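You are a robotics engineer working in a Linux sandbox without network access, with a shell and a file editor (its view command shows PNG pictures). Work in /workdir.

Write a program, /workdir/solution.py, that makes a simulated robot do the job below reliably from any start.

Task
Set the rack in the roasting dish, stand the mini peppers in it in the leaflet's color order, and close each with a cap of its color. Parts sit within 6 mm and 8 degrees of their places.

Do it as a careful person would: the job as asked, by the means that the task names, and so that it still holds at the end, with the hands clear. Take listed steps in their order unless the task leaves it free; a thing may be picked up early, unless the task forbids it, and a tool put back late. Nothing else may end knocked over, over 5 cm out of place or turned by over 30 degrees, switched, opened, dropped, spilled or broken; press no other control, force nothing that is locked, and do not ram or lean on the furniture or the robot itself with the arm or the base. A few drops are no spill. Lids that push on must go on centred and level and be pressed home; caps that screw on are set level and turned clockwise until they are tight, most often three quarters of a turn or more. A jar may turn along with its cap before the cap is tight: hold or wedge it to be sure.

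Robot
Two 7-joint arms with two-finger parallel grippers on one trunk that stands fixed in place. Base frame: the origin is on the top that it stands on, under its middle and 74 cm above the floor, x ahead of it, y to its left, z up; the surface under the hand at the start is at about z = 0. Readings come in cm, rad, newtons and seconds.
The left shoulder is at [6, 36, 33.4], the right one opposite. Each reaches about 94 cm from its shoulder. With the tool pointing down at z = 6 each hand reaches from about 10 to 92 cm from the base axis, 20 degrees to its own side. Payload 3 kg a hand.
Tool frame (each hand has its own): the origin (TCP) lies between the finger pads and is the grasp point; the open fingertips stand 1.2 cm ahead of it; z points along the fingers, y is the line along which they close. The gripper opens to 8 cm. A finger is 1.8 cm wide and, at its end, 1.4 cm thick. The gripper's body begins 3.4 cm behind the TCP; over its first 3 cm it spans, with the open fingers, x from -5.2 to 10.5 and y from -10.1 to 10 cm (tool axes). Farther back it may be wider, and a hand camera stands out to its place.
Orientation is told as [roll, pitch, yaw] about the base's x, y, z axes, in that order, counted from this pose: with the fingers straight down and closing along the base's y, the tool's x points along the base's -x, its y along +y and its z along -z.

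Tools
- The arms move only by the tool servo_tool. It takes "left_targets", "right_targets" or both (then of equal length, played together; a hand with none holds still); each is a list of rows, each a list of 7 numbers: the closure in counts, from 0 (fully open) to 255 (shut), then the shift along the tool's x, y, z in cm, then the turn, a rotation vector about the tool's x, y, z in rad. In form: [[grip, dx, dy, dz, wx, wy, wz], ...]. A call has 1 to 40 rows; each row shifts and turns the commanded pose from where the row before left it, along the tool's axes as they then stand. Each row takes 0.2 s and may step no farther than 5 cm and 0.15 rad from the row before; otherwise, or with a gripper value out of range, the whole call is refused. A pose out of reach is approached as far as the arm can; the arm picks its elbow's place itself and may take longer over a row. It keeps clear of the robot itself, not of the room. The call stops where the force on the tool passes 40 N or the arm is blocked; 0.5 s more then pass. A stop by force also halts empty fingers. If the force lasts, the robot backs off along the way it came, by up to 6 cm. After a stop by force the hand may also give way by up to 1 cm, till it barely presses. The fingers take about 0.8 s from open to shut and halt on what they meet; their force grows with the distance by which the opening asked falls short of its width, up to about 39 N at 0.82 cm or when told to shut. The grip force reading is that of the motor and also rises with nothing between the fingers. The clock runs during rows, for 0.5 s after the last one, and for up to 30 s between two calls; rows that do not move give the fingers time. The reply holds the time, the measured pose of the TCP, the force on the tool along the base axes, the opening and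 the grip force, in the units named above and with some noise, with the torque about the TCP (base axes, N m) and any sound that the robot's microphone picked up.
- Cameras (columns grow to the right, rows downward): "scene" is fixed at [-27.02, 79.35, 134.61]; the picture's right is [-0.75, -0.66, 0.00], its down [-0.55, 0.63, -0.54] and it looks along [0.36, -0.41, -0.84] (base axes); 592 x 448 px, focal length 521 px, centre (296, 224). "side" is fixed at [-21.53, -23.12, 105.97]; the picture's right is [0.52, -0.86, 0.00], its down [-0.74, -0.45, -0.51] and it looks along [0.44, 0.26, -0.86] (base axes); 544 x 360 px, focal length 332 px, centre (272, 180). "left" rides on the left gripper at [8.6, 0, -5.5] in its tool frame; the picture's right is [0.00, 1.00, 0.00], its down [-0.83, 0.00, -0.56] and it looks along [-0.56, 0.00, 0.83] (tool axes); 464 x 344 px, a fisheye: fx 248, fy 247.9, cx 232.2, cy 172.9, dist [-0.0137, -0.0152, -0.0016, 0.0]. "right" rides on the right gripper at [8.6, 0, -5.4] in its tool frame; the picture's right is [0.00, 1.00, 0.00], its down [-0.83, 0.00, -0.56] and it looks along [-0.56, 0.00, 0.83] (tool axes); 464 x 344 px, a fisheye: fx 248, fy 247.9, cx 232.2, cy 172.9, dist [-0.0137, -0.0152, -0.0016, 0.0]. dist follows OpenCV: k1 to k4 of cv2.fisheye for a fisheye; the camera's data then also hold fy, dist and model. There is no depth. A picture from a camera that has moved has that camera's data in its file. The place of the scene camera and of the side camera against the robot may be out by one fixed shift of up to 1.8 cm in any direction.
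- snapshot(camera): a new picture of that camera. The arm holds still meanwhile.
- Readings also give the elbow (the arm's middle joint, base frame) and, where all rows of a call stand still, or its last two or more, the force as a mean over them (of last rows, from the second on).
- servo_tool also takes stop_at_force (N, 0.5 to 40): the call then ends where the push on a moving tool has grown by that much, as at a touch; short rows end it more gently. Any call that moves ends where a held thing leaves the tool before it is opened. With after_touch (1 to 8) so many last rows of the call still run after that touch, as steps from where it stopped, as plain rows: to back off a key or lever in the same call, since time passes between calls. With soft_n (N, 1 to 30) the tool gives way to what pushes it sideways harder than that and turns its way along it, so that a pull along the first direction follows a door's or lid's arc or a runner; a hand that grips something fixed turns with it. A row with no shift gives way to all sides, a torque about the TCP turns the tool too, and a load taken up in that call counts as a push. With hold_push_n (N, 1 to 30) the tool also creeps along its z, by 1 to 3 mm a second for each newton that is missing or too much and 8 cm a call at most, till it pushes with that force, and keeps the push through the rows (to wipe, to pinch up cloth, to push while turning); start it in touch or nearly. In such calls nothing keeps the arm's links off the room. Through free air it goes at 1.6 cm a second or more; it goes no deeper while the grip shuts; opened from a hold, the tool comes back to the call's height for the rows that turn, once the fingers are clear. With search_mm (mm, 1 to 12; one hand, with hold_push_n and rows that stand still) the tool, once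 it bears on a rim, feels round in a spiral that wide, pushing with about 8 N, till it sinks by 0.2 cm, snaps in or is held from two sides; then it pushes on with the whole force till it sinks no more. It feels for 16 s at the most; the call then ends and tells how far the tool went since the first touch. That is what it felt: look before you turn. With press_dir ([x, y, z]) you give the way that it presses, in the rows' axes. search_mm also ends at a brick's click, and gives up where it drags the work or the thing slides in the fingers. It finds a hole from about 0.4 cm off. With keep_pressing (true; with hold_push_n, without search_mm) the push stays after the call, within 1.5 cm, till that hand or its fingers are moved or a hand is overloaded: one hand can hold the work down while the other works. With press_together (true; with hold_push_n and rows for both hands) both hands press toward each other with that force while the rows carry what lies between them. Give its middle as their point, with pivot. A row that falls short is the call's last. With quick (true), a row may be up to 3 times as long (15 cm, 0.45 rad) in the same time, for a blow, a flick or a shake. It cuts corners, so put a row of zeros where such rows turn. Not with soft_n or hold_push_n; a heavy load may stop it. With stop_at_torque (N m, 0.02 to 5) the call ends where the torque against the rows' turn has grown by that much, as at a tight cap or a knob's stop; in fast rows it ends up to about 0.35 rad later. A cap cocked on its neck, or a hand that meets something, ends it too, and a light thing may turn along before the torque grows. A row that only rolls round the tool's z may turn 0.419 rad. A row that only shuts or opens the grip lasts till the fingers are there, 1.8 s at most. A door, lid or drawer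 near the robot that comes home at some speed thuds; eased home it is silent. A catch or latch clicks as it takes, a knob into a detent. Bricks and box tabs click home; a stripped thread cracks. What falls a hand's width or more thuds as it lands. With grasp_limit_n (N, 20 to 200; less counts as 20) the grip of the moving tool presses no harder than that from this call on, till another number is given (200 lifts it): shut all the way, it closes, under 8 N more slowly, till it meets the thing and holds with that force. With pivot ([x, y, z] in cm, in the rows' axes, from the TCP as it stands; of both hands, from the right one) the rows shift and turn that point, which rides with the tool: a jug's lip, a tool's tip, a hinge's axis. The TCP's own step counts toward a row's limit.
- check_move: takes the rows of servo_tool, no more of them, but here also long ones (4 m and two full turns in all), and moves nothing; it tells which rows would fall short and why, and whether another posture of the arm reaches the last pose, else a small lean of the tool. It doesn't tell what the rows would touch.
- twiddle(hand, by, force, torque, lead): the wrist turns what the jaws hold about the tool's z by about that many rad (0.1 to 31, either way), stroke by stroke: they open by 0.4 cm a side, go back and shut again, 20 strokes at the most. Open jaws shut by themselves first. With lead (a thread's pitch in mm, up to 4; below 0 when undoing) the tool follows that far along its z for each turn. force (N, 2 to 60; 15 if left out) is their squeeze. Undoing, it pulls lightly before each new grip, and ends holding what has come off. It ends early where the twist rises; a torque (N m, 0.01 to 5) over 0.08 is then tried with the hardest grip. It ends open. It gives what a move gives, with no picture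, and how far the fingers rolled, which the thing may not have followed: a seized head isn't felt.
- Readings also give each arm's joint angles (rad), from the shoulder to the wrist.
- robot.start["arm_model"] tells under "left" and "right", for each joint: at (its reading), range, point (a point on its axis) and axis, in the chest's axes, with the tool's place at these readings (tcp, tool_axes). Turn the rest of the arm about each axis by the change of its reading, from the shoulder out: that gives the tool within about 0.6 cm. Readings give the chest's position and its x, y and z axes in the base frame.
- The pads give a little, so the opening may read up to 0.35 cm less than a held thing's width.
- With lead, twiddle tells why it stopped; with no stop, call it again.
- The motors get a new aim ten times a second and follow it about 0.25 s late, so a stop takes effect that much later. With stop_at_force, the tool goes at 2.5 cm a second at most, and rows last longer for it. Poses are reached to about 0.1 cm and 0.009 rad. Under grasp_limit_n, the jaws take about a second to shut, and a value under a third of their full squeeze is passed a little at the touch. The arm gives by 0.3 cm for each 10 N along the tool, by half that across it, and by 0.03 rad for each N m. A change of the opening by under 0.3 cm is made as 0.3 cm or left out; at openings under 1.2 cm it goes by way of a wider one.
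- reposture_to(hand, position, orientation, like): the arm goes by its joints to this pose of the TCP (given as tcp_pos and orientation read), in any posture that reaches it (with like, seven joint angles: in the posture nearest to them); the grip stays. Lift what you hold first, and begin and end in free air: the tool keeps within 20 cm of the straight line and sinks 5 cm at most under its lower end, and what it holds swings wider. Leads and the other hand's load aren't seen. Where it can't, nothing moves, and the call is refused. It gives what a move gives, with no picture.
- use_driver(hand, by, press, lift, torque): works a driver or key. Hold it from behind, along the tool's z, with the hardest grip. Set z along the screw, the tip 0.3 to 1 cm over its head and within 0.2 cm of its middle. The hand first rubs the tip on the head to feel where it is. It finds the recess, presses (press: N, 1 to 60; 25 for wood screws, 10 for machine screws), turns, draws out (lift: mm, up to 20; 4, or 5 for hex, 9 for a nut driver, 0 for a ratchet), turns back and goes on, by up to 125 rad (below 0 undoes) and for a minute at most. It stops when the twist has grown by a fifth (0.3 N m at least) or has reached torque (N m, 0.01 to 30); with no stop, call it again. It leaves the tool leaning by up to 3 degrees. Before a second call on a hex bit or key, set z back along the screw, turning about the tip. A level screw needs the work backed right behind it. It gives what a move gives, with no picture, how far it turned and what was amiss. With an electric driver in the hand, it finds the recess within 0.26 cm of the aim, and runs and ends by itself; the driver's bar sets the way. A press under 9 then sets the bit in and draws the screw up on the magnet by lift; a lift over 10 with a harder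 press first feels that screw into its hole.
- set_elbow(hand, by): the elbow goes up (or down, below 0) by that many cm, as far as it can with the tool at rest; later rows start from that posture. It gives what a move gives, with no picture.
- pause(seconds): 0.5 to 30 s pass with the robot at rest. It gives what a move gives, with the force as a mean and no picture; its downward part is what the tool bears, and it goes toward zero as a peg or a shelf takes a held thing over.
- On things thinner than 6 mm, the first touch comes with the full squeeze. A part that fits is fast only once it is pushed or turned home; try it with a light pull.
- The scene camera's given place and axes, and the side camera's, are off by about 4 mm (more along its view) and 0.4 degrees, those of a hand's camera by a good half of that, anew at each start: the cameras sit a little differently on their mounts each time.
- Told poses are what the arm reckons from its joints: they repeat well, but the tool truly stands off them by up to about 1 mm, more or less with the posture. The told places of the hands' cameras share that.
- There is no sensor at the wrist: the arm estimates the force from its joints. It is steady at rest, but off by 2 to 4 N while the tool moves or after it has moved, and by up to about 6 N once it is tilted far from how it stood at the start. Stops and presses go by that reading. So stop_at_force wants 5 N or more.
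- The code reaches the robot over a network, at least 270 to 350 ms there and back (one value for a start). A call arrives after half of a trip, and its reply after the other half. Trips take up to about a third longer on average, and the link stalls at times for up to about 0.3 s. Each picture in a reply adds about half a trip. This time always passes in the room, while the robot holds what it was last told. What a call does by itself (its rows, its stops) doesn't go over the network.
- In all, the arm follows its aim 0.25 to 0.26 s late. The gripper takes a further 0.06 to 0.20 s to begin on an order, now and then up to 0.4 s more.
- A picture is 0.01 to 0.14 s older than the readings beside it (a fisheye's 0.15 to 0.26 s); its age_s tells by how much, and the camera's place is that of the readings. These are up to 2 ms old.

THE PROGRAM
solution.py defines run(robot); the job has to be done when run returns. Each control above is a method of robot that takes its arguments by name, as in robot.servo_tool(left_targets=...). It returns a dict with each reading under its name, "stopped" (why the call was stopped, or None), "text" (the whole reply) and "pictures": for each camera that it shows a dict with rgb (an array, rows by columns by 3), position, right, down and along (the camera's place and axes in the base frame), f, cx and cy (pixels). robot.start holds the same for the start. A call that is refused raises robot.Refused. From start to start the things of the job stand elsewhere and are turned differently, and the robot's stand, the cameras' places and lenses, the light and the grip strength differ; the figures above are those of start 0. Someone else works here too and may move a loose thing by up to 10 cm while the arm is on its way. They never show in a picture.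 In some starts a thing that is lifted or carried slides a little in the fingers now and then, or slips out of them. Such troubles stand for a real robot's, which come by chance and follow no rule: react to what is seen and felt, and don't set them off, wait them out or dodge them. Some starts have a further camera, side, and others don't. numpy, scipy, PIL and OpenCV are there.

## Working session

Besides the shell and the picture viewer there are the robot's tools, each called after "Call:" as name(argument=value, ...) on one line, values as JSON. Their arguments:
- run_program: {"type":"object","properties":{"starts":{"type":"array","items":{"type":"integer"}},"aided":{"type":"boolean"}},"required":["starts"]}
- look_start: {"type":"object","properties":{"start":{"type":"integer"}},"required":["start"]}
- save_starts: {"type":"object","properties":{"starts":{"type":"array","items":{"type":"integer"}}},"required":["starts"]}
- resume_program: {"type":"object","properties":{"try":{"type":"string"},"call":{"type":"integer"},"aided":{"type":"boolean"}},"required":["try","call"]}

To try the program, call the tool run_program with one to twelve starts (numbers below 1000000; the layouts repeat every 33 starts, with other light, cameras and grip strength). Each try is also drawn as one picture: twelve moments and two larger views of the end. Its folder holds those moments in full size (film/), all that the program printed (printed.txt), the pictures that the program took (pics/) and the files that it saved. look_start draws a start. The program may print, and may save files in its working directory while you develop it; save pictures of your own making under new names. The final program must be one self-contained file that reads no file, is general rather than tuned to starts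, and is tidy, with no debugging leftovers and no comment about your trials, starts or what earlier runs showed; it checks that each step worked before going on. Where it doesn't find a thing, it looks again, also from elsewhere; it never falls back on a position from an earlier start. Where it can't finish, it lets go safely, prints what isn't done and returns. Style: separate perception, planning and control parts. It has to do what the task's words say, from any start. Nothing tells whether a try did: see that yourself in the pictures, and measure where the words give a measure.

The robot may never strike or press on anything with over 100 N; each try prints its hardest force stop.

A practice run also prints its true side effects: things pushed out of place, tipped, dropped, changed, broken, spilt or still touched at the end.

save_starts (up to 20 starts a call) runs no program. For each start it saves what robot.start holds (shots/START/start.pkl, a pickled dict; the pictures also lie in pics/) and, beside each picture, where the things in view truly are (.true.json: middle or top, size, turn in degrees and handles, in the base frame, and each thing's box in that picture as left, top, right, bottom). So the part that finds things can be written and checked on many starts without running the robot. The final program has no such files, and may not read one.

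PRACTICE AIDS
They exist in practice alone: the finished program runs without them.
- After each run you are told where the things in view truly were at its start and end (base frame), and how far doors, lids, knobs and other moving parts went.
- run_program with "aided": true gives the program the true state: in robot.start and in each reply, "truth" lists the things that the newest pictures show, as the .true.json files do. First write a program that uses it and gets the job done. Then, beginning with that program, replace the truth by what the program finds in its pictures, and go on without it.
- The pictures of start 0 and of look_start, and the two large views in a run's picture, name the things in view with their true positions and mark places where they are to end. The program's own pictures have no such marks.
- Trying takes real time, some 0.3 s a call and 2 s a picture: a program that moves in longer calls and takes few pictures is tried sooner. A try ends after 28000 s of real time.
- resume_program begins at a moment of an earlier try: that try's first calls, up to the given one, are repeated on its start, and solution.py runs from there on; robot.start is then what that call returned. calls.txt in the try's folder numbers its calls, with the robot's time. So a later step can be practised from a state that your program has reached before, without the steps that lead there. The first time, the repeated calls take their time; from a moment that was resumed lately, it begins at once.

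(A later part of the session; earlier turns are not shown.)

View /workdir/view/a.png

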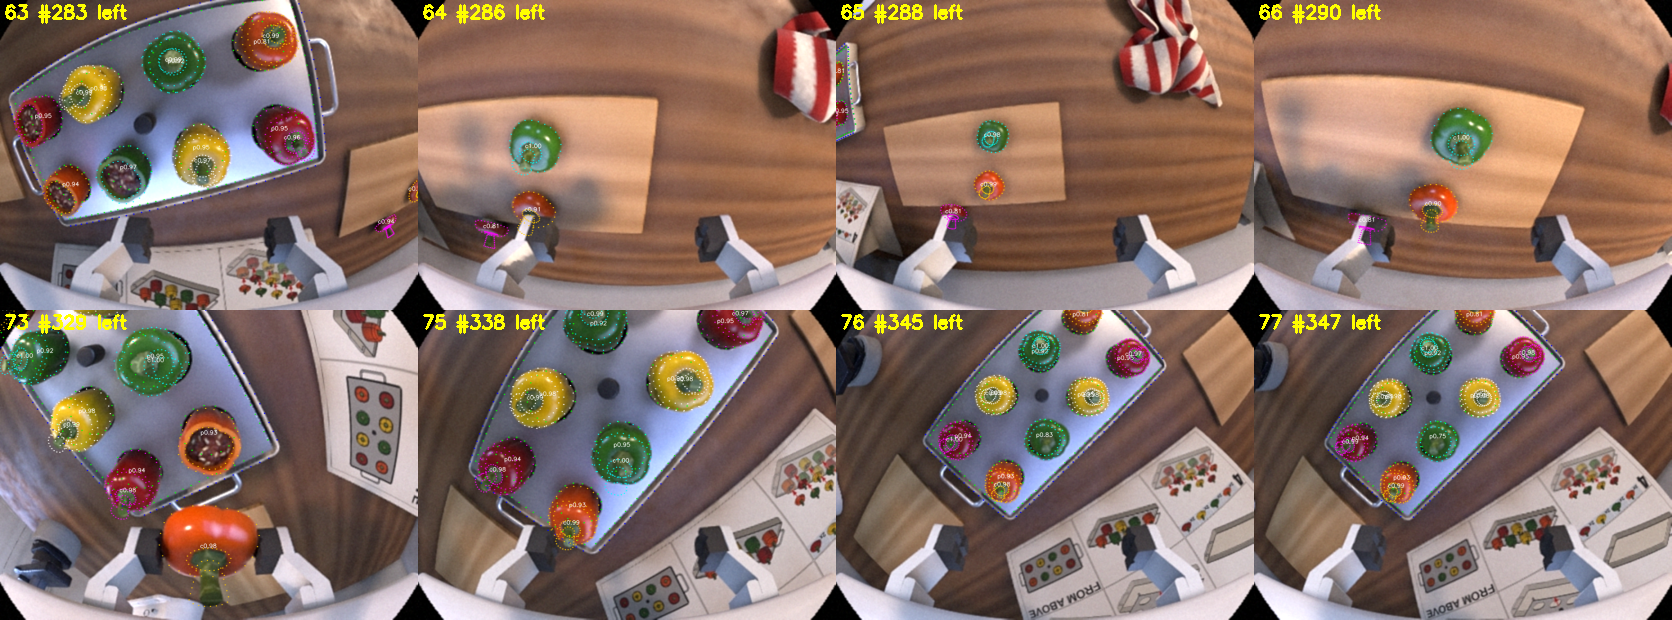

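```bash
cd /workdir && wc -l src/* && cat src/10_model.py src/30_parts.py
```

```text
   120 src/00_head.py
   163 src/10_model.py
   180 src/20_view.py
   184 src/25_things.py
   325 src/30_parts.py
   167 src/35_eyes.py
   139 src/40_arm.py
   125 src/45_solids.py
   159 src/50_plan.py
   305 src/60_transfer.py
    81 src/70_control.py
   461 src/80_job.py
  2409 total
# ----------------------------------------------------------------------------------------------
# The things of the job
# ----------------------------------------------------------------------------------------------

COLOURS = ("red", "orange", "yellow", "green")

DISH_HALF, DISH_RIM, DISH_FLOOR, DISH_WALL = (17.25, 9.5), 3.4, 0.4, 0.3
RACK_HALF, RACK_TOP = (16.65, 8.9), 2.4
KNOB_RADIUS, KNOB_TOP = 0.87, 5.0
HOLES, HOLE_RADIUS = grid((4.3, -4.3), (12.0, 4.0, -4.0, -12.0))[:, ::-1], 2.55
BOARD_HALVES, BOARD_TOP = ((16.4, 8.95), (15.85, 8.0)), 1.0
SHEET_WIDTH, SHEET_HEIGHT, SHEET_LEAN, SHEET_FOOT = 42.0, 29.7, np.radians(25), 20.0
PLAN_SCALE = (0.304, 0.318)     # of the leaflet's drawing of the rack from above


@dataclass(frozen=True, eq=False)
class Shape:
    """A kind of part. Its origin is the middle of its bottom, and its z points to its top."""
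    name: str
    middle: float           # height of its middle
    profile: tuple = ()     # (height, radius) of the coloured skin, which has four lobes
    rests: tuple = (0.0,)   # tilts at which it lies still


RACK = Shape("rack", RACK_TOP)
PEPPER = Shape("pepper", 2.9, ((0.0, 1.25), (0.35, 1.74), (1.1, 2.07), (2.4, 2.36), (4.2, 2.55), (5.6, 2.5)),
               rests=(0.0, np.radians(85), np.pi))
CAP = Shape("cap", 1.2, ((0.7, 2.39), (1.2, 2.37), (1.67, 2.11), (2.03, 1.42)),
            rests=(0.0, np.radians(27), np.radians(130)))
PLUG, CALYX, STEM = ((0.0, 1.35), (0.7, 1.65)), ((1.9, 1.0),), ((2.2, 0.5), (3.9, 0.8))
PEPPER_HEIGHT, LOBES = 5.6, 0.028
MOUTH = ((PEPPER_HEIGHT, 1.94),)


@dataclass(eq=False)
class Part:
    shape: Shape
    colour: str
    pose: np.ndarray
    views: list = field(default_factory=list)   # the latest pictures that show it at this pose
    score: float = 0.0                          # how well it matched them, up to 1
    proven: bool = False                        # seen well from two places, or held
    tint: float = 0.0                           # the evidence that it is orange rather than red

    @property
    def centre(self):
        return self.pose[:3, 3] + self.shape.middle * self.pose[:3, 2]

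    @property
    def oddness(self):
        """From 0 at a tilt at which the part lies still to 1 at one at which it needs a prop."""
        return np.clip(np.abs(np.array(self.shape.rests) - tilt_of(self.pose)).min() / 0.3 - 0.5, 0, 1)

    @property
    def credit(self):
        return self.score - 0.15 * self.oddness

    def become(self, other):
        vars(self).update(vars(other))

    def add_tint(self, tint):
        self.tint += tint
        if self.colour in ("red", "orange"):
            self.colour = "orange" if self.tint > 0 else "red"

    def __str__(self):
        return f"{self.colour} {self.shape.name}"


@dataclass
class World:
    """What is known of the table. Dish, rack and boards have their x along their long side."""
    corner: np.ndarray = field(default_factory=lambda: np.array([66.0, -51.0]))
    leaflet: np.ndarray = None
    order: list = None                              # the colour of each hole
    dish: np.ndarray = None
    rack: np.ndarray = None                         # None while it is carried
    boards: list = field(default_factory=list)      # (half sizes, pose)
    parts: list = field(default_factory=list)       # the peppers and caps that are not being carried
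    doubts: set = field(default_factory=set)        # "dish" or "rack", if it may have been moved

    def without(self, part):
        return replace(self, rack=None if part.shape is RACK else self.rack,
                       parts=[other for other in self.parts if other is not part])

    def rack_part(self):
        return Part(RACK, "steel", self.rack)

    def rack_seated(self):
        if self.rack is None:
            return False
        miss = to_local(self.dish, self.rack[:3, 3]) - DISH_FLOOR * UP
        return np.all(np.abs(miss) < (0.9, 0.9, 0.3)) and tilt_of(self.rack) < 0.02

    def in_dish(self, part):
        return within(self.dish, DISH_HALF, part.centre)

    def in_a_hole(self, part):
        """Whether the part is a pepper that stands on the dish's floor in one of the rack's holes."""
        return (part.shape is PEPPER and self.rack_seated() and tilt_of(part.pose) < 0.25
                and part.pose[2, 3] < DISH_FLOOR + 1.0
                and np.linalg.norm(to_local(self.rack, part.centre)[:2] - HOLES, axis=1).min() < 1.2)

    def is_capped(self, part):
        return part.shape is PEPPER and any(
            cap.shape is CAP and np.linalg.norm(to_local(part.pose, cap.centre) - (PEPPER_HEIGHT + 0.5) * UP) < 2.0
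            for cap in self.parts)

    def seat(self, shape, hole):
        """Where the pepper of a hole belongs, or its cap."""
        if shape is PEPPER:
            return flat_pose(*apply(self.rack, [(*HOLES[hole], 0)])[0, :2], yaw_of(self.rack), DISH_FLOOR)
        pepper = self.seated(PEPPER, hole)
        mouth = apply(pepper.pose, [(0, 0, PEPPER_HEIGHT)])[0]
        return flat_pose(*mouth[:2], yaw_of(self.rack), DISH_FLOOR + PEPPER_HEIGHT - PLUG[1][0])

    def aim(self, shape, hole):
        """A seat, shifted within its play so that the offsets of rack, pepper and cap don't add up."""
        seat = self.seat(shape, hole)
        shifts = apply(self.dish, np.c_[HOLES, np.zeros(len(HOLES))]) - seat[:3, 3] * (1, 1, 0)
        shift = 0.5 * min(shifts, key=np.linalg.norm)
        return pose(shift * min(1.0, 0.15 / (np.linalg.norm(shift) + 1e-9))) @ seat

    def seated(self, shape, hole):
        """The part that sits as it should at a hole, or None."""
        if not self.rack_seated() or (shape is CAP and not self.seated(PEPPER, hole)):
            return None
        seat = self.seat(shape, hole)
        play = 0.9 if shape is PEPPER else 0.6
        for part in self.parts:
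            miss = part.centre - apply(seat, [(0, 0, shape.middle)])[0]
            if (part.shape is shape and part.colour == self.order[hole] and np.linalg.norm(miss[:2]) < play
                    and abs(miss[2]) < 0.5 and tilt_of(part.pose) < np.radians(8)):
                return part
        return None

    def open_holes(self, shape):
        return [hole for hole in range(len(HOLES)) if not self.seated(shape, hole)]

    def loose(self, shape):
        """The parts of a shape that have yet to be placed: of each colour the likeliest two in all."""
        placed = [self.seated(shape, hole) for hole in range(len(HOLES))]
        loose = []
        for colour in COLOURS:
            alike = [part for part in self.parts if part.shape is shape and part.colour == colour]
            alike.sort(key=lambda part: (part not in placed, not part.proven, -part.score))
            loose += [part for part in alike[:self.order.count(colour)] if part not in placed]
        return loose

    def missing(self, shape):
        return len(self.open_holes(shape)) - sum(part.proven for part in self.loose(shape))

    def next_shape(self):
        if not self.rack_seated():
            return RACK
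        return PEPPER if self.open_holes(PEPPER) else CAP

    def undone(self):
        if self.order is None:
            return ["the rack", "all peppers", "all caps"]
        return ["the rack"] * (not self.rack_seated()) + [
            f"{self.order[hole]} {shape.name} {hole + 1}" for shape in (PEPPER, CAP) for hole in self.open_holes(shape)]

# ----------------------------------------------------------------------------------------------
# Perception: peppers and caps
# ----------------------------------------------------------------------------------------------

AT_REST = springs((3.0, 3.0, 0.25), (0.12, 0.12, 0.6))
IN_A_HOLE = springs((3.0, 3.0, 0.02), (0.005, 0.005, 0.6))
NO_MATCH, FAIR_MATCH, GOOD_MATCH = 0.3, 0.68, 0.8
SIGHT_RANGE, VIEWS_KEPT = 55.0, 3
CROSS = cv2.getStructuringElement(cv2.MORPH_CROSS, (3, 3))


@lru_cache
def mesh(profile, lobes=0.0):
    ring = circle(40) * (1 + lobes * np.cos(np.arange(40) * 4 * 2 * np.pi / 40))[:, None]
    return np.vstack([ring * radius + (0, 0, height) for height, radius in profile])


def body_points(part):
    extra = [mesh(PLUG), mesh(STEM)] if part.shape is CAP else []
    return apply(part.pose, np.vstack([mesh(part.shape.profile, LOBES)] + extra))


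def pieces(world, part, eye):
    """What is seen of a part, as convex pieces from back to front: (points, colour label)."""
    label, eye = LABELS[part.colour], to_local(part.pose, eye)
    skin = apply(part.pose, mesh(part.shape.profile, LOBES))
    if part.shape is CAP:
        plug, calyx, stem = (apply(part.pose, mesh(profile)) for profile in (PLUG, CALYX, STEM))
        if eye[2] < PLUG[1][0]:
            return [(stem, UNSURE), (skin, label), (plug, DULL)]
        return [(skin, label), (calyx, GREEN if label == GREEN else DULL), (stem, UNSURE)]
    if world.rack is not None and within(world.rack, RACK_HALF, part.centre):
        skin[:, 2] = np.maximum(skin[:, 2], world.rack[2, 3] + RACK_TOP)
    if unit(eye - (0, 0, PEPPER_HEIGHT))[2] < 0.25:
        return [(skin, label)]
    return [(skin, label), (apply(part.pose, mesh(MOUTH, LOBES)), HOLLOW)]


def contour(view, points, count):
    """Evenly spaced points on the outline of a convex piece, and the ways out of it."""
    pixels = view.project(points)
    hull = cv2.convexHull(pixels.astype(np.float32), returnPoints=False)[:, 0]
    hull = np.r_[hull, hull[0]]
    run = np.r_[0, np.cumsum(np.linalg.norm(np.diff(pixels[hull], axis=0), axis=1))]
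    spots = np.stack([np.interp((np.arange(count) + 0.5) * run[-1] / count, run, column)
                      for column in points[hull].T], -1)
    along = np.diff(points[hull], axis=0)[np.searchsorted(run, (np.arange(count) + 0.5) * run[-1] / count) - 1]
    normals = unit(np.cross(along, spots - view.eye))
    return spots, normals * np.sign(dot(normals, spots - points.mean(0)))[:, None]


class Backdrop:
    """One picture as the setting of one part: the other parts behind it, and all that hides it."""

    def __init__(self, world, view, part, others):
        self.world, self.view = world, view
        self.behind, self.hidden = np.full(view.blind.shape, DULL, np.uint8), view.blind | view.carried
        sight, distance = unit(part.centre - view.eye), np.linalg.norm(part.centre - view.eye)
        for other in sorted(others, key=lambda other: -np.linalg.norm(other.centre - view.eye)):
            offset = other.centre - view.eye
            if dot(unit(offset), sight) < np.cos(min(12 / np.linalg.norm(offset), 1.0)):
                continue
            for points, label in pieces(world, other, view.eye):
                if np.linalg.norm(offset) < distance:
                    view.fill(self.hidden, points, 1)
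                else:
                    view.fill(self.behind, points, label)

    def visible_share(self, part):
        offset = part.centre - self.view.eye
        if np.linalg.norm(offset) > SIGHT_RANGE or self.view.screened(part.centre):
            return 0.0
        return 1 - lookup(self.hidden, self.view.project(body_points(part)), outside=1).mean()

    def labels(self, drawn):
        image = self.behind.copy()
        for points, label in drawn:
            self.view.fill(image, points, label)
        return image

    def edges(self, part, reach):
        drawn = pieces(self.world, part, self.view.eye)
        image = self.labels(drawn)
        outlines = [contour(self.view, points, int(8 * np.ptp(points, axis=0).max()))
                    for points, label in drawn if label != UNSURE]
        points, normals = (np.vstack(column) for column in zip(*outlines))
        pixels = self.view.project(points)
        across = 2.0 * unit(self.view.project(points + 0.1 * normals) - pixels)
        inside, outside = lookup(image, pixels - across), lookup(image, pixels + across)
        keep = (inside != outside) & (np.maximum(inside, outside) != UNSURE)
        keep &= lookup(self.hidden, pixels - across, 1) + lookup(self.hidden, pixels + across, 1) == 0
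        if keep.sum() < 6:
            return None
        points, normals, inside, outside = points[keep], normals[keep], inside[keep], outside[keep]
        on_top = to_local(part.pose, points)[:, 2] > PEPPER_HEIGHT - 0.1
        on_rim = on_top & (drawn[-1][1] == HOLLOW) & (inside != HOLLOW)

        def contrast(spots):
            fall = np.zeros((UNSURE,) + spots.shape[:2])
            for label in {*inside, *outside} - {DULL, HOLLOW}:
                fall[label] = falls(self.view.colours[label], spots) / 3
            signal = fall[inside, np.arange(len(spots))] - fall[outside, np.arange(len(spots))]
            darkening = falls(self.view.maps["bright"], spots) / 2
            signal[on_rim] = np.maximum(signal, darkening)[on_rim]
            if reach < 0.7:
                signal[inside == HOLLOW] = -darkening[inside == HOLLOW]
            return signal

        return find_edges(self.view, points, normals, reach, contrast)

    def match(self, part):
        """The overlap of the part's skin with its colour in the picture, from 0 to 1."""
        label, drawn = LABELS[part.colour], pieces(self.world, part, self.view.eye)
        own, near, rim = (np.zeros_like(self.hidden) for _ in range(3))
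        for points, _ in drawn:
            self.view.fill(own, points, 1)
            self.view.fill(near, points + 0.4 * (points - points.mean(0)), 1)
        if drawn[-1][1] == HOLLOW:
            self.view.fill(rim, apply(part.pose, mesh(PEPPER.profile[-1:], LOBES)), 1)
        image = self.labels(drawn)
        crisp = cv2.morphologyEx(image, cv2.MORPH_GRADIENT, CROSS) == 0
        spots = np.nonzero(near & ~self.hidden & (own | (self.behind == DULL)) & (image != UNSURE) & crisp)
        skin, hollow, on_rim = image[spots] == label, image[spots] == HOLLOW, (rim[spots] > 0) & (image[spots] == label)
        colour, bright = self.view.colours[label][spots], self.view.maps["bright"][spots]
        seen, stray = ramp(colour, 0.15, 0.6), ramp(colour, 0.4, 0.9) * (1 - 0.5 * own[spots])
        doubt = ramp(seen[skin].sum() / (skin.sum() + 1), 0.05, 0.25)
        if hollow.sum() > 10 and on_rim.sum() > 10:
            shade = np.median(bright[hollow])
            seen[on_rim] = np.maximum(seen, 0.85 * ramp(bright - shade, 0.3, 0.6))[on_rim]
            stray[hollow] *= ramp(bright[hollow] - np.median(bright[on_rim]), -0.45, -0.15)
            doubt *= 0.6 + 0.4 * ramp(np.median(bright[on_rim]) - shade, 0.0, 0.25)
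        stem = self.view.colours[GREEN][(image == UNSURE) & (own > self.hidden)]
        if len(stem) > 20:
            doubt *= 0.6 + 0.4 * ramp(stem.mean(), 0.0, 0.08)
        return doubt * seen[skin].sum() / (skin.sum() + stray[~skin].sum() + 1)

    def tint(self, part):
        """Above 0 for an orange skin and below for a red one, told by its least glaring pixels."""
        skin = np.zeros_like(self.hidden)
        for points, label in pieces(self.world, part, self.view.eye):
            self.view.fill(skin, points, label == WARM)
        u, v = self.view.chroma[:, skin > self.hidden]
        if len(u) < 50:
            return 0.0
        pure = u + v >= np.percentile(u + v, 70)
        return np.clip(np.mean(v[pure] - 0.6 * (u[pure] - 0.6)) - 0.08, -0.1, 0.1) * min(len(u), 1500)


def rest_levels(world, part, spot):
    """The heights at which the part's lowest point may rest near that spot."""
    ring = spot + 1.5 * circle(8)
    levels = np.zeros(len(ring))
    for half, board in world.boards:
        levels[within(board, half, ring)] = BOARD_TOP
    if world.dish is not None:
        levels[within(world.dish, DISH_HALF, ring)] = DISH_FLOOR
    levels = set(levels)
    if world.rack is not None and within(world.rack, RACK_HALF, spot):
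        levels.add(world.rack[2, 3] + RACK_TOP)
    for other in world.parts:
        if part.shape is CAP and other.shape is PEPPER and np.linalg.norm(other.centre[:2] - spot[:2]) < 2.6:
            levels.add(other.pose[2, 3] + PEPPER_HEIGHT - PLUG[1][0])
    return np.array(sorted(levels))


def settled(world, part, T):
    """The pose, drawn toward a height and a tilt at which the part rests if it is near them."""
    def attraction(misses, width):
        miss = misses[np.argmin(np.abs(misses))]
        return miss / (1 + (miss / width) ** 4)

    lowest = min(body_points(replace(part, pose=T))[::2], key=itemgetter(2))
    drop = attraction(rest_levels(world, part, lowest) - lowest[2], 0.9)
    tip = attraction(np.array(part.shape.rests) - tilt_of(T), 0.15)
    return nudged(T, np.r_[0, 0, drop, tip * unit(np.cross(UP, T[:3, 2]))])


def fit_part(part, backdrops, reaches, anchor=None, stiffness=AT_REST):
    """The part moved onto its edges in the pictures, and scored by the last of them."""
    def gather(T, reach):
        found = [backdrop.edges(replace(part, pose=T), reach) for backdrop in backdrops]
        return [edges for edges in found if edges is not None]

    def standing(T):
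        return flat_pose(*T[:2, 3], yaw_of(T), DISH_FLOOR)

    world = backdrops[0].world
    if anchor is None and world.in_a_hole(part):
        anchor, stiffness = standing, IN_A_HOLE
    anchor = anchor or partial(settled, world, part)
    fitted = replace(part, pose=fit_pose(part.pose, gather, anchor, stiffness, reaches),
                     views=[backdrop.view for backdrop in backdrops])
    fitted.score = backdrops[-1].match(fitted)
    return fitted


def corroborate(world, part, others, earlier):
    """Sharpen a part found in one picture by the earlier ones that agree. Also gives its merit."""
    chosen = [Backdrop(world, part.views[-1], part, others)]
    single = part.score
    for view in sorted(earlier, key=lambda view: np.linalg.norm(view.eye - part.centre)):
        backdrop = Backdrop(world, view, part, others)
        if (len(chosen) == VIEWS_KEPT or any(np.linalg.norm(view.eye - b.view.eye) < 3.0 for b in chosen)
                or backdrop.visible_share(part) < 0.6 or backdrop.match(part) < NO_MATCH):
            continue
        joint = fit_part(part, [backdrop] + chosen, (0.8, 0.5, 0.4, 0.3))
        if joint.score > single - 0.05 and backdrop.match(joint) > FAIR_MATCH:
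            part, chosen = joint, [backdrop] + chosen
            part.proven |= min(joint.score, backdrop.match(joint)) > GOOD_MATCH
    return part, sum(backdrop.match(part) - 0.5 for backdrop in chosen)


def guesses(world, view, pixel, colour):
    """Every way in which a pepper or a cap could rest with its middle at that pixel, and its odds."""
    ways = [(PEPPER, 0, 1, 0.0), (PEPPER, 1, 8, -0.01), (PEPPER, 2, 1, -0.06), (CAP, 0, 1, 0.0), (CAP, 2, 5, -0.06)]
    for shape, rest, count, odds in ways:
        for heading in circle(count):
            tilt = shape.rests[rest]
            part = Part(shape, colour, axis_pose((0, 0, 0), np.sin(tilt) * heading + np.cos(tilt) * UP))
            above = part.centre[2] - body_points(part)[:, 2].min()
            levels = {level for z in (above, above + 5) for level in rest_levels(world, part, view.meet(pixel, z))}
            for level in levels:
                shift = view.meet(pixel, level + above) - part.centre
                yield replace(part, pose=pose(shift) @ part.pose), odds


def identify(world, view, pixel, colour, others, earlier):
    """The part that best explains a patch of colour, or None."""
    tried = [(part, odds) for part, odds in guesses(world, view, pixel, colour)]
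    backdrop = Backdrop(world, view, tried[0][0], others)
    if backdrop.visible_share(tried[0][0]) < 0.5:
        return None
    tried = [(fit_part(part, [backdrop], (1.2, 0.8, 0.5)), odds) for part, odds in tried]
    finalists = []
    for part, odds in sorted(tried, key=lambda entry: -entry[0].credit - entry[1])[:4]:
        part = fit_part(part, [backdrop], (0.5, 0.4, 0.3))
        if part.score > FAIR_MATCH - 0.1:
            part, merit = corroborate(world, part, others, earlier)
            finalists.append((part, merit + odds + part.credit - part.score))
    part = max(finalists, key=itemgetter(1), default=(None,))[0]
    if part is None or part.score < FAIR_MATCH:
        return None
    part.add_tint(backdrop.tint(part))
    return part


def mark(view, mask, world, parts):
    """Paint the parts, a little enlarged, into a mask of the picture."""
    for part in parts:
        for points, _ in pieces(world, part, view.eye) if view.faces(part.centre) else ():
            view.fill(mask, points + 0.12 * (points - points.mean(0)), 1)
    return mask


def patches(world, view, parts):
    """The middles and colours of the patches that none of the parts explains, the biggest first."""
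    taken, found = mark(view, view.blind | view.carried, world, parts), []
    for colour, strength in zip(("red", "yellow", "green"), view.colours):
        mask = ((strength > 0.5) & (taken == 0)).astype(np.uint8)
        filled = np.zeros_like(mask)
        for outline in cv2.findContours(cv2.morphologyEx(mask, cv2.MORPH_CLOSE, np.ones((3, 3))),
                                        cv2.RETR_EXTERNAL, cv2.CHAIN_APPROX_SIMPLE)[0]:
            hull = cv2.convexHull(outline)
            span = np.linalg.norm(view.meet(outline[0, 0], 3.0) - view.eye) / view.focal[0]
            cv2.drawContours(filled, [hull if cv2.contourArea(hull) * span ** 2 < 36 else outline], -1, 1, cv2.FILLED)
        depth = cv2.GaussianBlur(cv2.distanceTransform(np.pad(filled, 1), cv2.DIST_L2, 5)[1:-1, 1:-1], (0, 0), 2)
        while depth.max() > 4:
            row, column = np.unravel_index(np.argmax(depth), depth.shape)
            radius, pixel = float(depth[row, column]), np.array([column, row], float)
            spot = view.meet(pixel, 3.0)
            size = radius * np.linalg.norm(spot - view.eye) / view.focal[0]
            disc = cv2.circle(np.zeros_like(mask), (int(column), int(row)), int(1.6 * radius), 1, cv2.FILLED) > 0
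            depth[disc] = 0
            if size > 1.1 and np.sum(disc & (mask > 0)) > 0.7 * radius ** 2 and spot[0] < world.corner[0] + 3:
                found.append((size, pixel, colour))
    return [entry[1:] for entry in sorted(found, key=lambda entry: -entry[0])]


def review(world, view, part, earlier):
    """Hold a known part against a new picture, and sharpen its pose. Gives whether it is still there."""
    others = world.without(part).parts
    backdrop = Backdrop(world, view, part, others)
    if backdrop.visible_share(part) < 0.7 or world.is_capped(part):
        return True
    distance = np.linalg.norm(view.eye - part.centre)
    seen_closer = any(1.5 * np.linalg.norm(old.eye - part.centre) < distance for old in part.views[-1:])
    fresh = fit_part(part, [backdrop], (0.8, 0.5, 0.4, 0.3))
    if fresh.score < NO_MATCH:
        return False
    matches = fresh.score >= max(FAIR_MATCH, min(part.score, 0.85) - 0.12)
    rival = None
    if (not matches or fresh.oddness > 0.5) and not (seen_closer or world.in_a_hole(part)):
        rival = identify(world, view, view.project(fresh.centre), part.colour, others, [*earlier, *part.views])
    if rival and rival.credit > fresh.credit + 0.1 and rival.score > GOOD_MATCH:
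        part.become(rival)
    elif matches:
        if not (seen_closer and len(part.views) > 1):
            part.become(corroborate(world, fresh, others, part.views)[0])
        part.add_tint(backdrop.tint(fresh))
    else:
        part.score += (0.2 if seen_closer else 0.5) * (fresh.score - part.score)
    return part.score > FAIR_MATCH - 0.08


def update_parts(world, view, earlier, dish_confirmed=True):
    """Bring the known parts in line with a new picture: confirm, move, drop and add them."""
    for part in sorted(world.parts, key=lambda part: np.linalg.norm(part.centre - view.eye)):
        if review(world, view, part, earlier):
            continue
        if world.in_dish(part) and not dish_confirmed:
            world.doubts.add("dish")
            return
        world.parts.remove(part)
        earlier = [*earlier, *part.views]
    for pixel, colour in patches(world, view, world.parts):
        part = identify(world, view, pixel, colour, world.parts, earlier)
        rivals = [other for other in world.parts if part and overlap(part, other)]
        if part and all(part.score > rival.score and not world.is_capped(rival) for rival in rivals):
            world.parts = [other for other in world.parts if other not in rivals] + [part]


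def overlap(part, other):
    return np.linalg.norm(part.centre - other.centre) < (3.8 if part.shape is other.shape is PEPPER else 2.3)
```

```bash
cd /workdir && cat src/80_job.py
```

```text
# ----------------------------------------------------------------------------------------------
# The job
# ----------------------------------------------------------------------------------------------

OVERVIEWS = ((36, -28), (38, 18), (38, 62))
SEARCH_SPOTS = ((22, -8), (24, -40), (52, -38), (50, -10), (20, 20), (24, 60), (54, 56), (46, 76), (40, 36))
TOUCH, STRIDE, PATIENCE = 8.0, 1.3, 12
SQUEEZE = {RACK: 40, PEPPER: 20, CAP: 20}


@dataclass
class Load:
    """A part in a hand, with its pose in the tool's frame."""
    pick: Stop
    part: Part
    in_tool: np.ndarray
    width: float

    @property
    def hand(self):
        return self.pick.hand


class Job:
    """Looks, plans and moves in turn, always going on from what the pictures last showed."""

    def __init__(self, robot):
        self.control, self.world = Control(robot), World()
        self.arms = self.control.arms
        self.mounts = {hand: np.eye(4) for hand in HANDS}
        self.shunned = {hand: [] for hand in HANDS}     # postures from which something failed
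        self.rests, self.recent, self.load = {}, [], None
        self.last_spot, self.unfound = None, 0          # of the part in work; parts that a search missed
        self.rng = np.random.default_rng(0)

    # Moving about ------------------------------------------------------------------------------

    def holds(self, hand):
        return self.load is not None and self.load.hand == hand

    def holds_rack(self):
        return self.load is not None and self.load.part.shape is RACK

    def carried(self):
        return replace(self.load.part, pose=self.control.tool(self.load.hand) @ self.load.in_tool)

    def space(self, hand):
        solids = world_solids(self.world)
        if self.load and not self.holds(hand):
            solids += part_solids(self.carried())
        return Space(self.arms, hand, self.control.postures(), solids)

    def spheres(self, hand):
        spheres = hand_balls(self.control.gap(hand))
        if self.holds(hand):
            return np.vstack([spheres, placed(self.load.in_tool, part_balls(self.load.part.shape))])
        return spheres

    def planner(self):
        return Planner(self.arms, self.control.postures(), self.rests, self.shunned)

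    def go(self, hand, goal):
        """Take the arm to a posture along a free path."""
        barred = []
        level = 0.35 if self.holds(hand) and self.holds_rack() else None
        for _ in range(5):
            space = self.space(hand)
            if travel(space.q, goal) < 0.05:
                return
            path = space.route(goal, self.spheres(hand), self.rng, barred, level)
            if path is None:
                break
            for q in path:
                if not self.stride_to(hand, q):
                    barred.append((self.control.postures()[hand], q))
                    break
            if space.arm.akin(self.control.postures()[hand], goal):
                return
        self.shunned[hand].append(goal)
        raise NoWay(f"the {hand} arm found no free way")

    def stride_to(self, hand, goal):
        """Go straight to a posture, in strides too short for the robot to pick a way of its own."""
        start = self.control.postures()[hand]
        for q in np.linspace(start, goal, 2 + int(np.abs(goal - start).max() / STRIDE))[1:]:
            before = self.control.postures()[hand]
            if not self.control.repose(hand, q):
                return False
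            self.check_move(hand, before)
            if not self.arms[hand].akin(self.control.postures()[hand], q):
                return False
        return True

    def make_room_for(self, hand):
        other = other_hand(hand)
        if other in self.rests and not self.holds(other):
            self.go(other, self.rests[other])

    def slide(self, hand, goal):
        before = self.control.postures()[hand]
        self.control.slide(hand, goal)
        self.check_move(hand, before)

    def lift(self, hand):
        self.slide(hand, raised(self.control.tool(hand), HOVER))

    def check_move(self, hand, before):
        """After a bump, go back to where the move began and keep away from there."""
        bumped, arm = self.control.bumped(), self.arms[hand]
        if bumped:
            arm.bumps.append(arm.link_balls(self.control.postures()[hand])[0])
            self.control.repose(hand, before)
        self.check_load()
        if bumped:
            raise NoWay(f"the {hand} arm met something")

    def check_load(self):
        if self.load is None:
            return
        if not self.control.lost_hold() and self.control.gap(self.load.hand) > 0.5 * self.load.width:
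            return
        hand, part = self.load.hand, self.carried()
        self.load, self.recent, self.last_spot = None, [], part.centre[:2]
        self.control.open(hand)
        if part.shape is RACK:
            self.world.rack = flat_pose(*part.centre[:2], yaw_of(part.pose))
            self.world.doubts |= {"dish", "rack"}
        raise StepFailed(f"the {part} slipped out of the fingers")

    # Looking -----------------------------------------------------------------------------------

    def picture(self, hand):
        """A picture from where the hand is; it also shows how the hand holds its load."""
        control, load = self.control, self.load
        screens = screen_solids(self.arms, hand, control.postures())
        if self.world.leaflet is not None:
            screens += leaflet_solids(self.world.leaflet)
        view = View(control.picture(hand), hand, control.tool(hand), control.gap(hand), self.mounts[hand], screens)
        if self.holds(hand):
            seen = find_in_hand(self.world, view, self.carried())
            load.part = seen
            if seen.score > 0.5:
                load.in_tool = np.linalg.inv(view.tool) @ seen.pose
        if load:
            mark_carried(view, self.carried())
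        return view

    def take_in(self, view, dish_confirmed=True):
        update_parts(self.world, view, self.recent, dish_confirmed)
        self.recent = self.recent[-3:] + [view]

    def look(self, hand):
        self.study(self.picture(hand))

    def study(self, view):
        """Update the world by a new picture, and clear up any doubt that it raises."""
        dish_confirmed = update_furnishings(self.world, view)
        if not self.world.doubts:
            self.take_in(view, dish_confirmed)
        self.clear_up()

    def clear_up(self):
        """Find the dish and the rack anew, from above, if they may have been moved."""
        world = self.world
        if world.doubts and self.holds_rack():
            self.go(self.load.hand, self.load.pick.hover)
        for name in sorted(world.doubts):
            find_again = find_dish_again if name == "dish" else find_rack_again
            for heading, distance in ((0.0, 34), (0.7, 34), (-0.7, 42), (0.0, 34)):
                hand = self.aim(getattr(world, name)[:3, 3], distance, slant=0.2, heading=heading)
                view = hand and self.picture(hand)
                if view and find_again(world, view):
                    self.take_in(view)
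                    break
                self.recent = []
            world.doubts.remove(name)

    def lookers(self, point):
        """The hands that could look at a point, the handiest first."""
        if self.load:
            return [other_hand(self.load.hand) if self.holds_rack() else self.load.hand]
        return sorted(HANDS, key=lambda hand: abs(np.linalg.norm(self.arms[hand].shoulder[:2] - point[:2]) - 30))

    def aim(self, target, distance, hands=None, **options):
        """Bring a hand's camera to bear on a point. Gives that hand, or None."""
        target = np.array(target, float)
        for hand in hands or self.lookers(target):
            self.make_room_for(hand)
            for q in self.space(hand).lookouts(target, distance, self.spheres(hand), **options):
                with suppress(NoWay):
                    self.go(hand, q)
                    return hand
        return None

    def look_at(self, target, distance, **options):
        hand = self.aim(target, distance, **options)
        if hand:
            self.look(hand)

    # Getting to know the table -----------------------------------------------------------------

    def survey(self):
        views = self.find_furnishings()
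        self.rests = {hand: self.space(hand).rest(self.world.corner) for hand in HANDS}
        self.read_leaflet()
        for hand in self.lookers(self.world.rack[:3, 3])[::-1]:
            views += self.calibrate(hand)
        for view in views:
            view.frame = view.told @ self.mounts[view.hand]
            view.screens += leaflet_solids(self.world.leaflet)
            self.take_in(view)
        for _, board in self.world.boards:
            for heading in (-0.7, 0.7):
                self.look_at(board[:3, 3], 32, slant=0.35, heading=heading)

    def find_furnishings(self):
        world, views = self.world, []
        for count, spot in enumerate(OVERVIEWS + SEARCH_SPOTS, 1):
            hand = self.aim((*spot, 0), 42, ["left" if spot[1] > 0 else "right"], slant=0.2, heading=0.0)
            views += [self.picture(hand)] if hand else []
            if count >= len(OVERVIEWS):
                find_furnishings(world, views)
                found = all(T is not None for T in (world.rack, world.dish, world.leaflet))
                if found and (len(world.boards) == len(BOARD_HALVES) or count > 6):
                    return views
        raise StepFailed("the dish, the rack or the leaflet is not to be seen")

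    def calibrate(self, hand):
        """Find how the hand's camera sits, from pictures of the dish with the hand turned."""
        for _ in range(3):
            views = [self.picture(hand) for heading in (-1.4, 0.0, 1.4)
                     if self.aim(self.world.dish[:3, 3], 30, [hand], slant=0.1, heading=heading)]
            if len(views) < 2:
                break
            find_dish_again(self.world, views[1])
            mount, (dish,) = calibrate(views, [(DISH_EDGES, self.world.dish)])
            if min(support(DISH_EDGES, [view], dish) for view in views) > GOOD_SUPPORT:
                self.mounts[hand], self.world.dish = mount, dish
                return views
        return []

    def read_leaflet(self):
        for across, distance in ((-12, 24), (-12, 18), (0, 32), (10, 24)):
            hand = self.aim(apply(self.world.leaflet, [on_sheet(across, 7.0)])[0], distance, HANDS[::-1],
                            slant=0.6, heading=yaw_of(self.world.leaflet))
            self.world.order = hand and read_order(self.picture(hand), self.world.leaflet)
            if self.world.order:
                return
        raise StepFailed("the leaflet's colour order can't be read")

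    def search(self, shape):
        """Look round the table, first where the last part was, until every open hole has its part."""
        heading = self.rng.uniform(-0.8, 0.8)
        spots = sorted((self.world.dish[:2, 3], *OVERVIEWS, *SEARCH_SPOTS),
                       key=lambda spot: np.linalg.norm(spot - self.last_spot))
        for spot in (self.last_spot, *spots):
            self.look_at((*spot, 0), 34, slant=0.15, heading=heading)
            for part in list(self.world.parts):
                if not part.proven and np.linalg.norm(part.centre[:2] - spot) < 25.0 and self.world.missing(shape):
                    self.make_sure_of(part)
            self.unfound = self.world.missing(shape)
            if not self.unfound:
                return

    def is_fresh(self, part):
        return part in self.world.parts and any(view in part.views for view in self.recent[-3:])

    def make_sure_of(self, part):
        """Look at a part from close by and from another side, unless it has just been seen well."""
        if part in self.world.parts and not (self.is_fresh(part) and len(part.views) > 1 and part.score > GOOD_MATCH):
            self.look_at(part.centre, 22, slant=0.45, away_from=part.views[-1].eye if part.views else None)

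    # Carrying ----------------------------------------------------------------------------------

    def is_above(self, stop):
        return self.arms[stop.hand].akin(self.control.postures()[stop.hand], stop.hover, HOVER_PLAY)

    def hover_over(self, stop):
        self.make_room_for(stop.hand)
        self.go(stop.hand, stop.hover)
        if not self.load:
            self.control.open(stop.hand, stop.gap)
        self.look(stop.hand)

    def line_up(self, transfer, goals):
        """Go over the part and look, until the hand is above the grip that is planned for what it saw."""
        part = transfer.part
        for attempt in range(4):
            self.hover_over(transfer.pick)
            if part.shape is RACK:
                part = self.world.rack_part()
            elif attempt == 0:
                self.make_sure_of(part)
            if part.shape is not RACK and not self.is_fresh(part):
                raise StepFailed(f"the {part} is not where it was")
            transfer = self.planner().transfer(self.world, part, goals(part), [transfer.pick.hand])
            if transfer is None:
                raise StepFailed(f"the {part} can't be taken as it lies")
            if self.is_above(transfer.pick):
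                return transfer
        raise StepFailed(f"no steady way to take the {part} was found")

    def take(self, transfer):
        pick, part, control = transfer.pick, transfer.part, self.control
        hand = pick.hand
        control.open(hand, pick.gap)
        self.slide(hand, raised(pick.tool, HOVER - 3))
        if control.lower(hand, pick.tool, TOUCH) > 0.35:
            self.back_off(transfer, f"a finger touched something on its way to the {part}")
        gap = control.close(hand, SQUEEZE[part.shape])
        in_tool = pick.skew @ np.linalg.inv(control.tool(hand)) @ part.pose
        endwise = in_tool[1, 2]     # if so, one pad sinks into the pepper's mouth
        if not -0.7 - 0.7 * abs(endwise) < gap - transfer.width < 0.5:
            self.back_off(transfer, f"the fingers closed to {gap:.1f} cm on the {part}")
        sunk = (transfer.width - gap) * endwise
        in_tool[1, 3] += sunk / 2 - apply(in_tool, [part.shape.middle * UP])[0, 1]
        self.load, self.recent = Load(pick, part, in_tool, gap + 2 * abs(sunk)), []
        self.world = self.world.without(part)
        self.lift(hand)

    def back_off(self, transfer, reason):
        pick = transfer.pick
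        self.control.open(pick.hand, pick.gap)
        self.lift(pick.hand)
        self.shunned[pick.hand].append(pick.hover)
        self.recent = []
        if transfer.part.shape is RACK:
            self.world.doubts.add("rack")
        self.look(pick.hand)
        raise StepFailed(reason)

    def plan_place(self, goals):
        load = self.load
        return self.planner().place(self.world, load.hand, load.part, np.linalg.inv(load.in_tool), load.width, goals)

    def put(self, goals):
        """Carry the load over one of its goals(part), look, set it down and let go."""
        hand, control, looked = self.load.hand, self.control, False
        for _ in range(8):
            place = self.plan_place(goals(self.load.part))
            if place is None:
                break
            if not (looked and self.is_above(place)):
                with suppress(NoWay):
                    self.hover_over(place)
                    if self.holds_rack():
                        self.look_at(self.world.dish[:3, 3], 34, slant=0.8)
                    looked = True
                continue
            end = raised(place.tool, 0.3 if on_a_pepper(self.load.part.shape, place.part_pose) else -0.05)
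            self.slide(hand, raised(end, HOVER - 2))
            short = control.lower(hand, end, TOUCH)
            self.check_load()
            if short < 0.4:
                return self.release(place.gap)
            self.slide(hand, raised(place.tool, HOVER))
            self.shunned[hand].append(place.hover)
            if self.holds_rack():
                self.world.doubts.add("dish")
            looked = False
        raise StepFailed(f"the {self.load.part} could not be set down there")

    def release(self, gap):
        """Let go, draw up and see that the part has stayed behind."""
        load, part = self.load, replace(self.carried(), views=[], score=GOOD_MATCH, proven=True)
        self.control.open(load.hand, gap)
        self.load, self.recent, self.last_spot = None, [], part.centre[:2]
        if part.shape is RACK:
            level = DISH_FLOOR * within(self.world.dish, (2.0, 2.0), part.centre)
            self.world.rack = flat_pose(*part.pose[:2, 3], yaw_of(part.pose), level)
        else:
            self.world.parts.append(part)
        self.lift(load.hand)
        view = self.picture(load.hand)
        if clings(self.world, view, replace(part, pose=view.tool @ load.in_tool)):
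            self.control.close(load.hand, SQUEEZE[part.shape])
            self.load, self.world = load, self.world.without(part)
            raise StepFailed(f"the {part} clung to a finger")
        self.study(view)

    def put_aside(self):
        """Set the load down on a free spot, or else back where it came from."""
        part = self.carried()
        for upright in () if part.shape is RACK else (True, False):
            for goals in set_down_poses(self.world, part, self.arms, part.centre, upright):
                if self.plan_place(goals):
                    return self.put(lambda _: goals)
        hand, pick = self.load.hand, self.load.pick
        self.make_room_for(hand)
        self.go(hand, pick.hover)
        self.control.lower(hand, pick.tool, TOUCH)
        return self.release(pick.gap)

    # The steps ---------------------------------------------------------------------------------

    def carry_out(self, move):
        def goals(part):
            poses = move.goals(self.world, part)
            if poses is None:
                raise StepFailed(f"the {part} need not go there after all")
            return poses

        self.last_spot = move.transfer.part.centre[:2]
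        self.take(self.line_up(move.transfer, goals))
        if self.holds_rack():
            self.look(self.load.hand)
        self.put(goals)

    def step(self):
        self.clear_up()
        shape = self.world.next_shape()
        if self.load:
            return self.put_aside()
        if shape is not RACK and (self.world.missing(shape) > self.unfound or not self.world.loose(shape)):
            self.search(shape)
        move = self.planner().next_move(self.world)
        if move is None:
            for part in self.world.loose(shape):
                self.make_sure_of(part)
            raise StepFailed(f"no {shape.name} can be brought to its place")
        return self.carry_out(move)

    def inspect(self):
        for heading in (-0.6, 0.6):
            self.look_at(self.world.dish[:3, 3] + 4 * UP, 27, slant=0.3, heading=heading)

    def work(self):
        self.survey()
        fewest, idle, told = len(self.world.undone()), 0, None
        while self.world.undone() and idle < PATIENCE:
            try:
                self.step()
                if not self.world.undone():
                    self.inspect()
            except StepFailed as reason:
                if str(reason) != told:
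                    told = str(reason)
                    print(f"Trying again: {told}.")
            left = len(self.world.undone())
            fewest, idle = (left, 0) if left < fewest else (fewest, idle + 1)

    def stand_back(self):
        """Put down what is still held, and draw both arms clear."""
        for _ in range(3):
            with suppress(StepFailed):
                if self.load:
                    self.put_aside()
                for hand in self.rests:
                    self.go(hand, self.rests[hand])
                return


def run(robot):
    job = Job(robot)
    try:
        job.work()
    except StepFailed as reason:
        print(f"Giving up: {reason}.")
    job.stand_back()
    undone = job.world.undone()
    print(f"Not in place: {', '.join(undone)}." if undone else "The job is done.")
```

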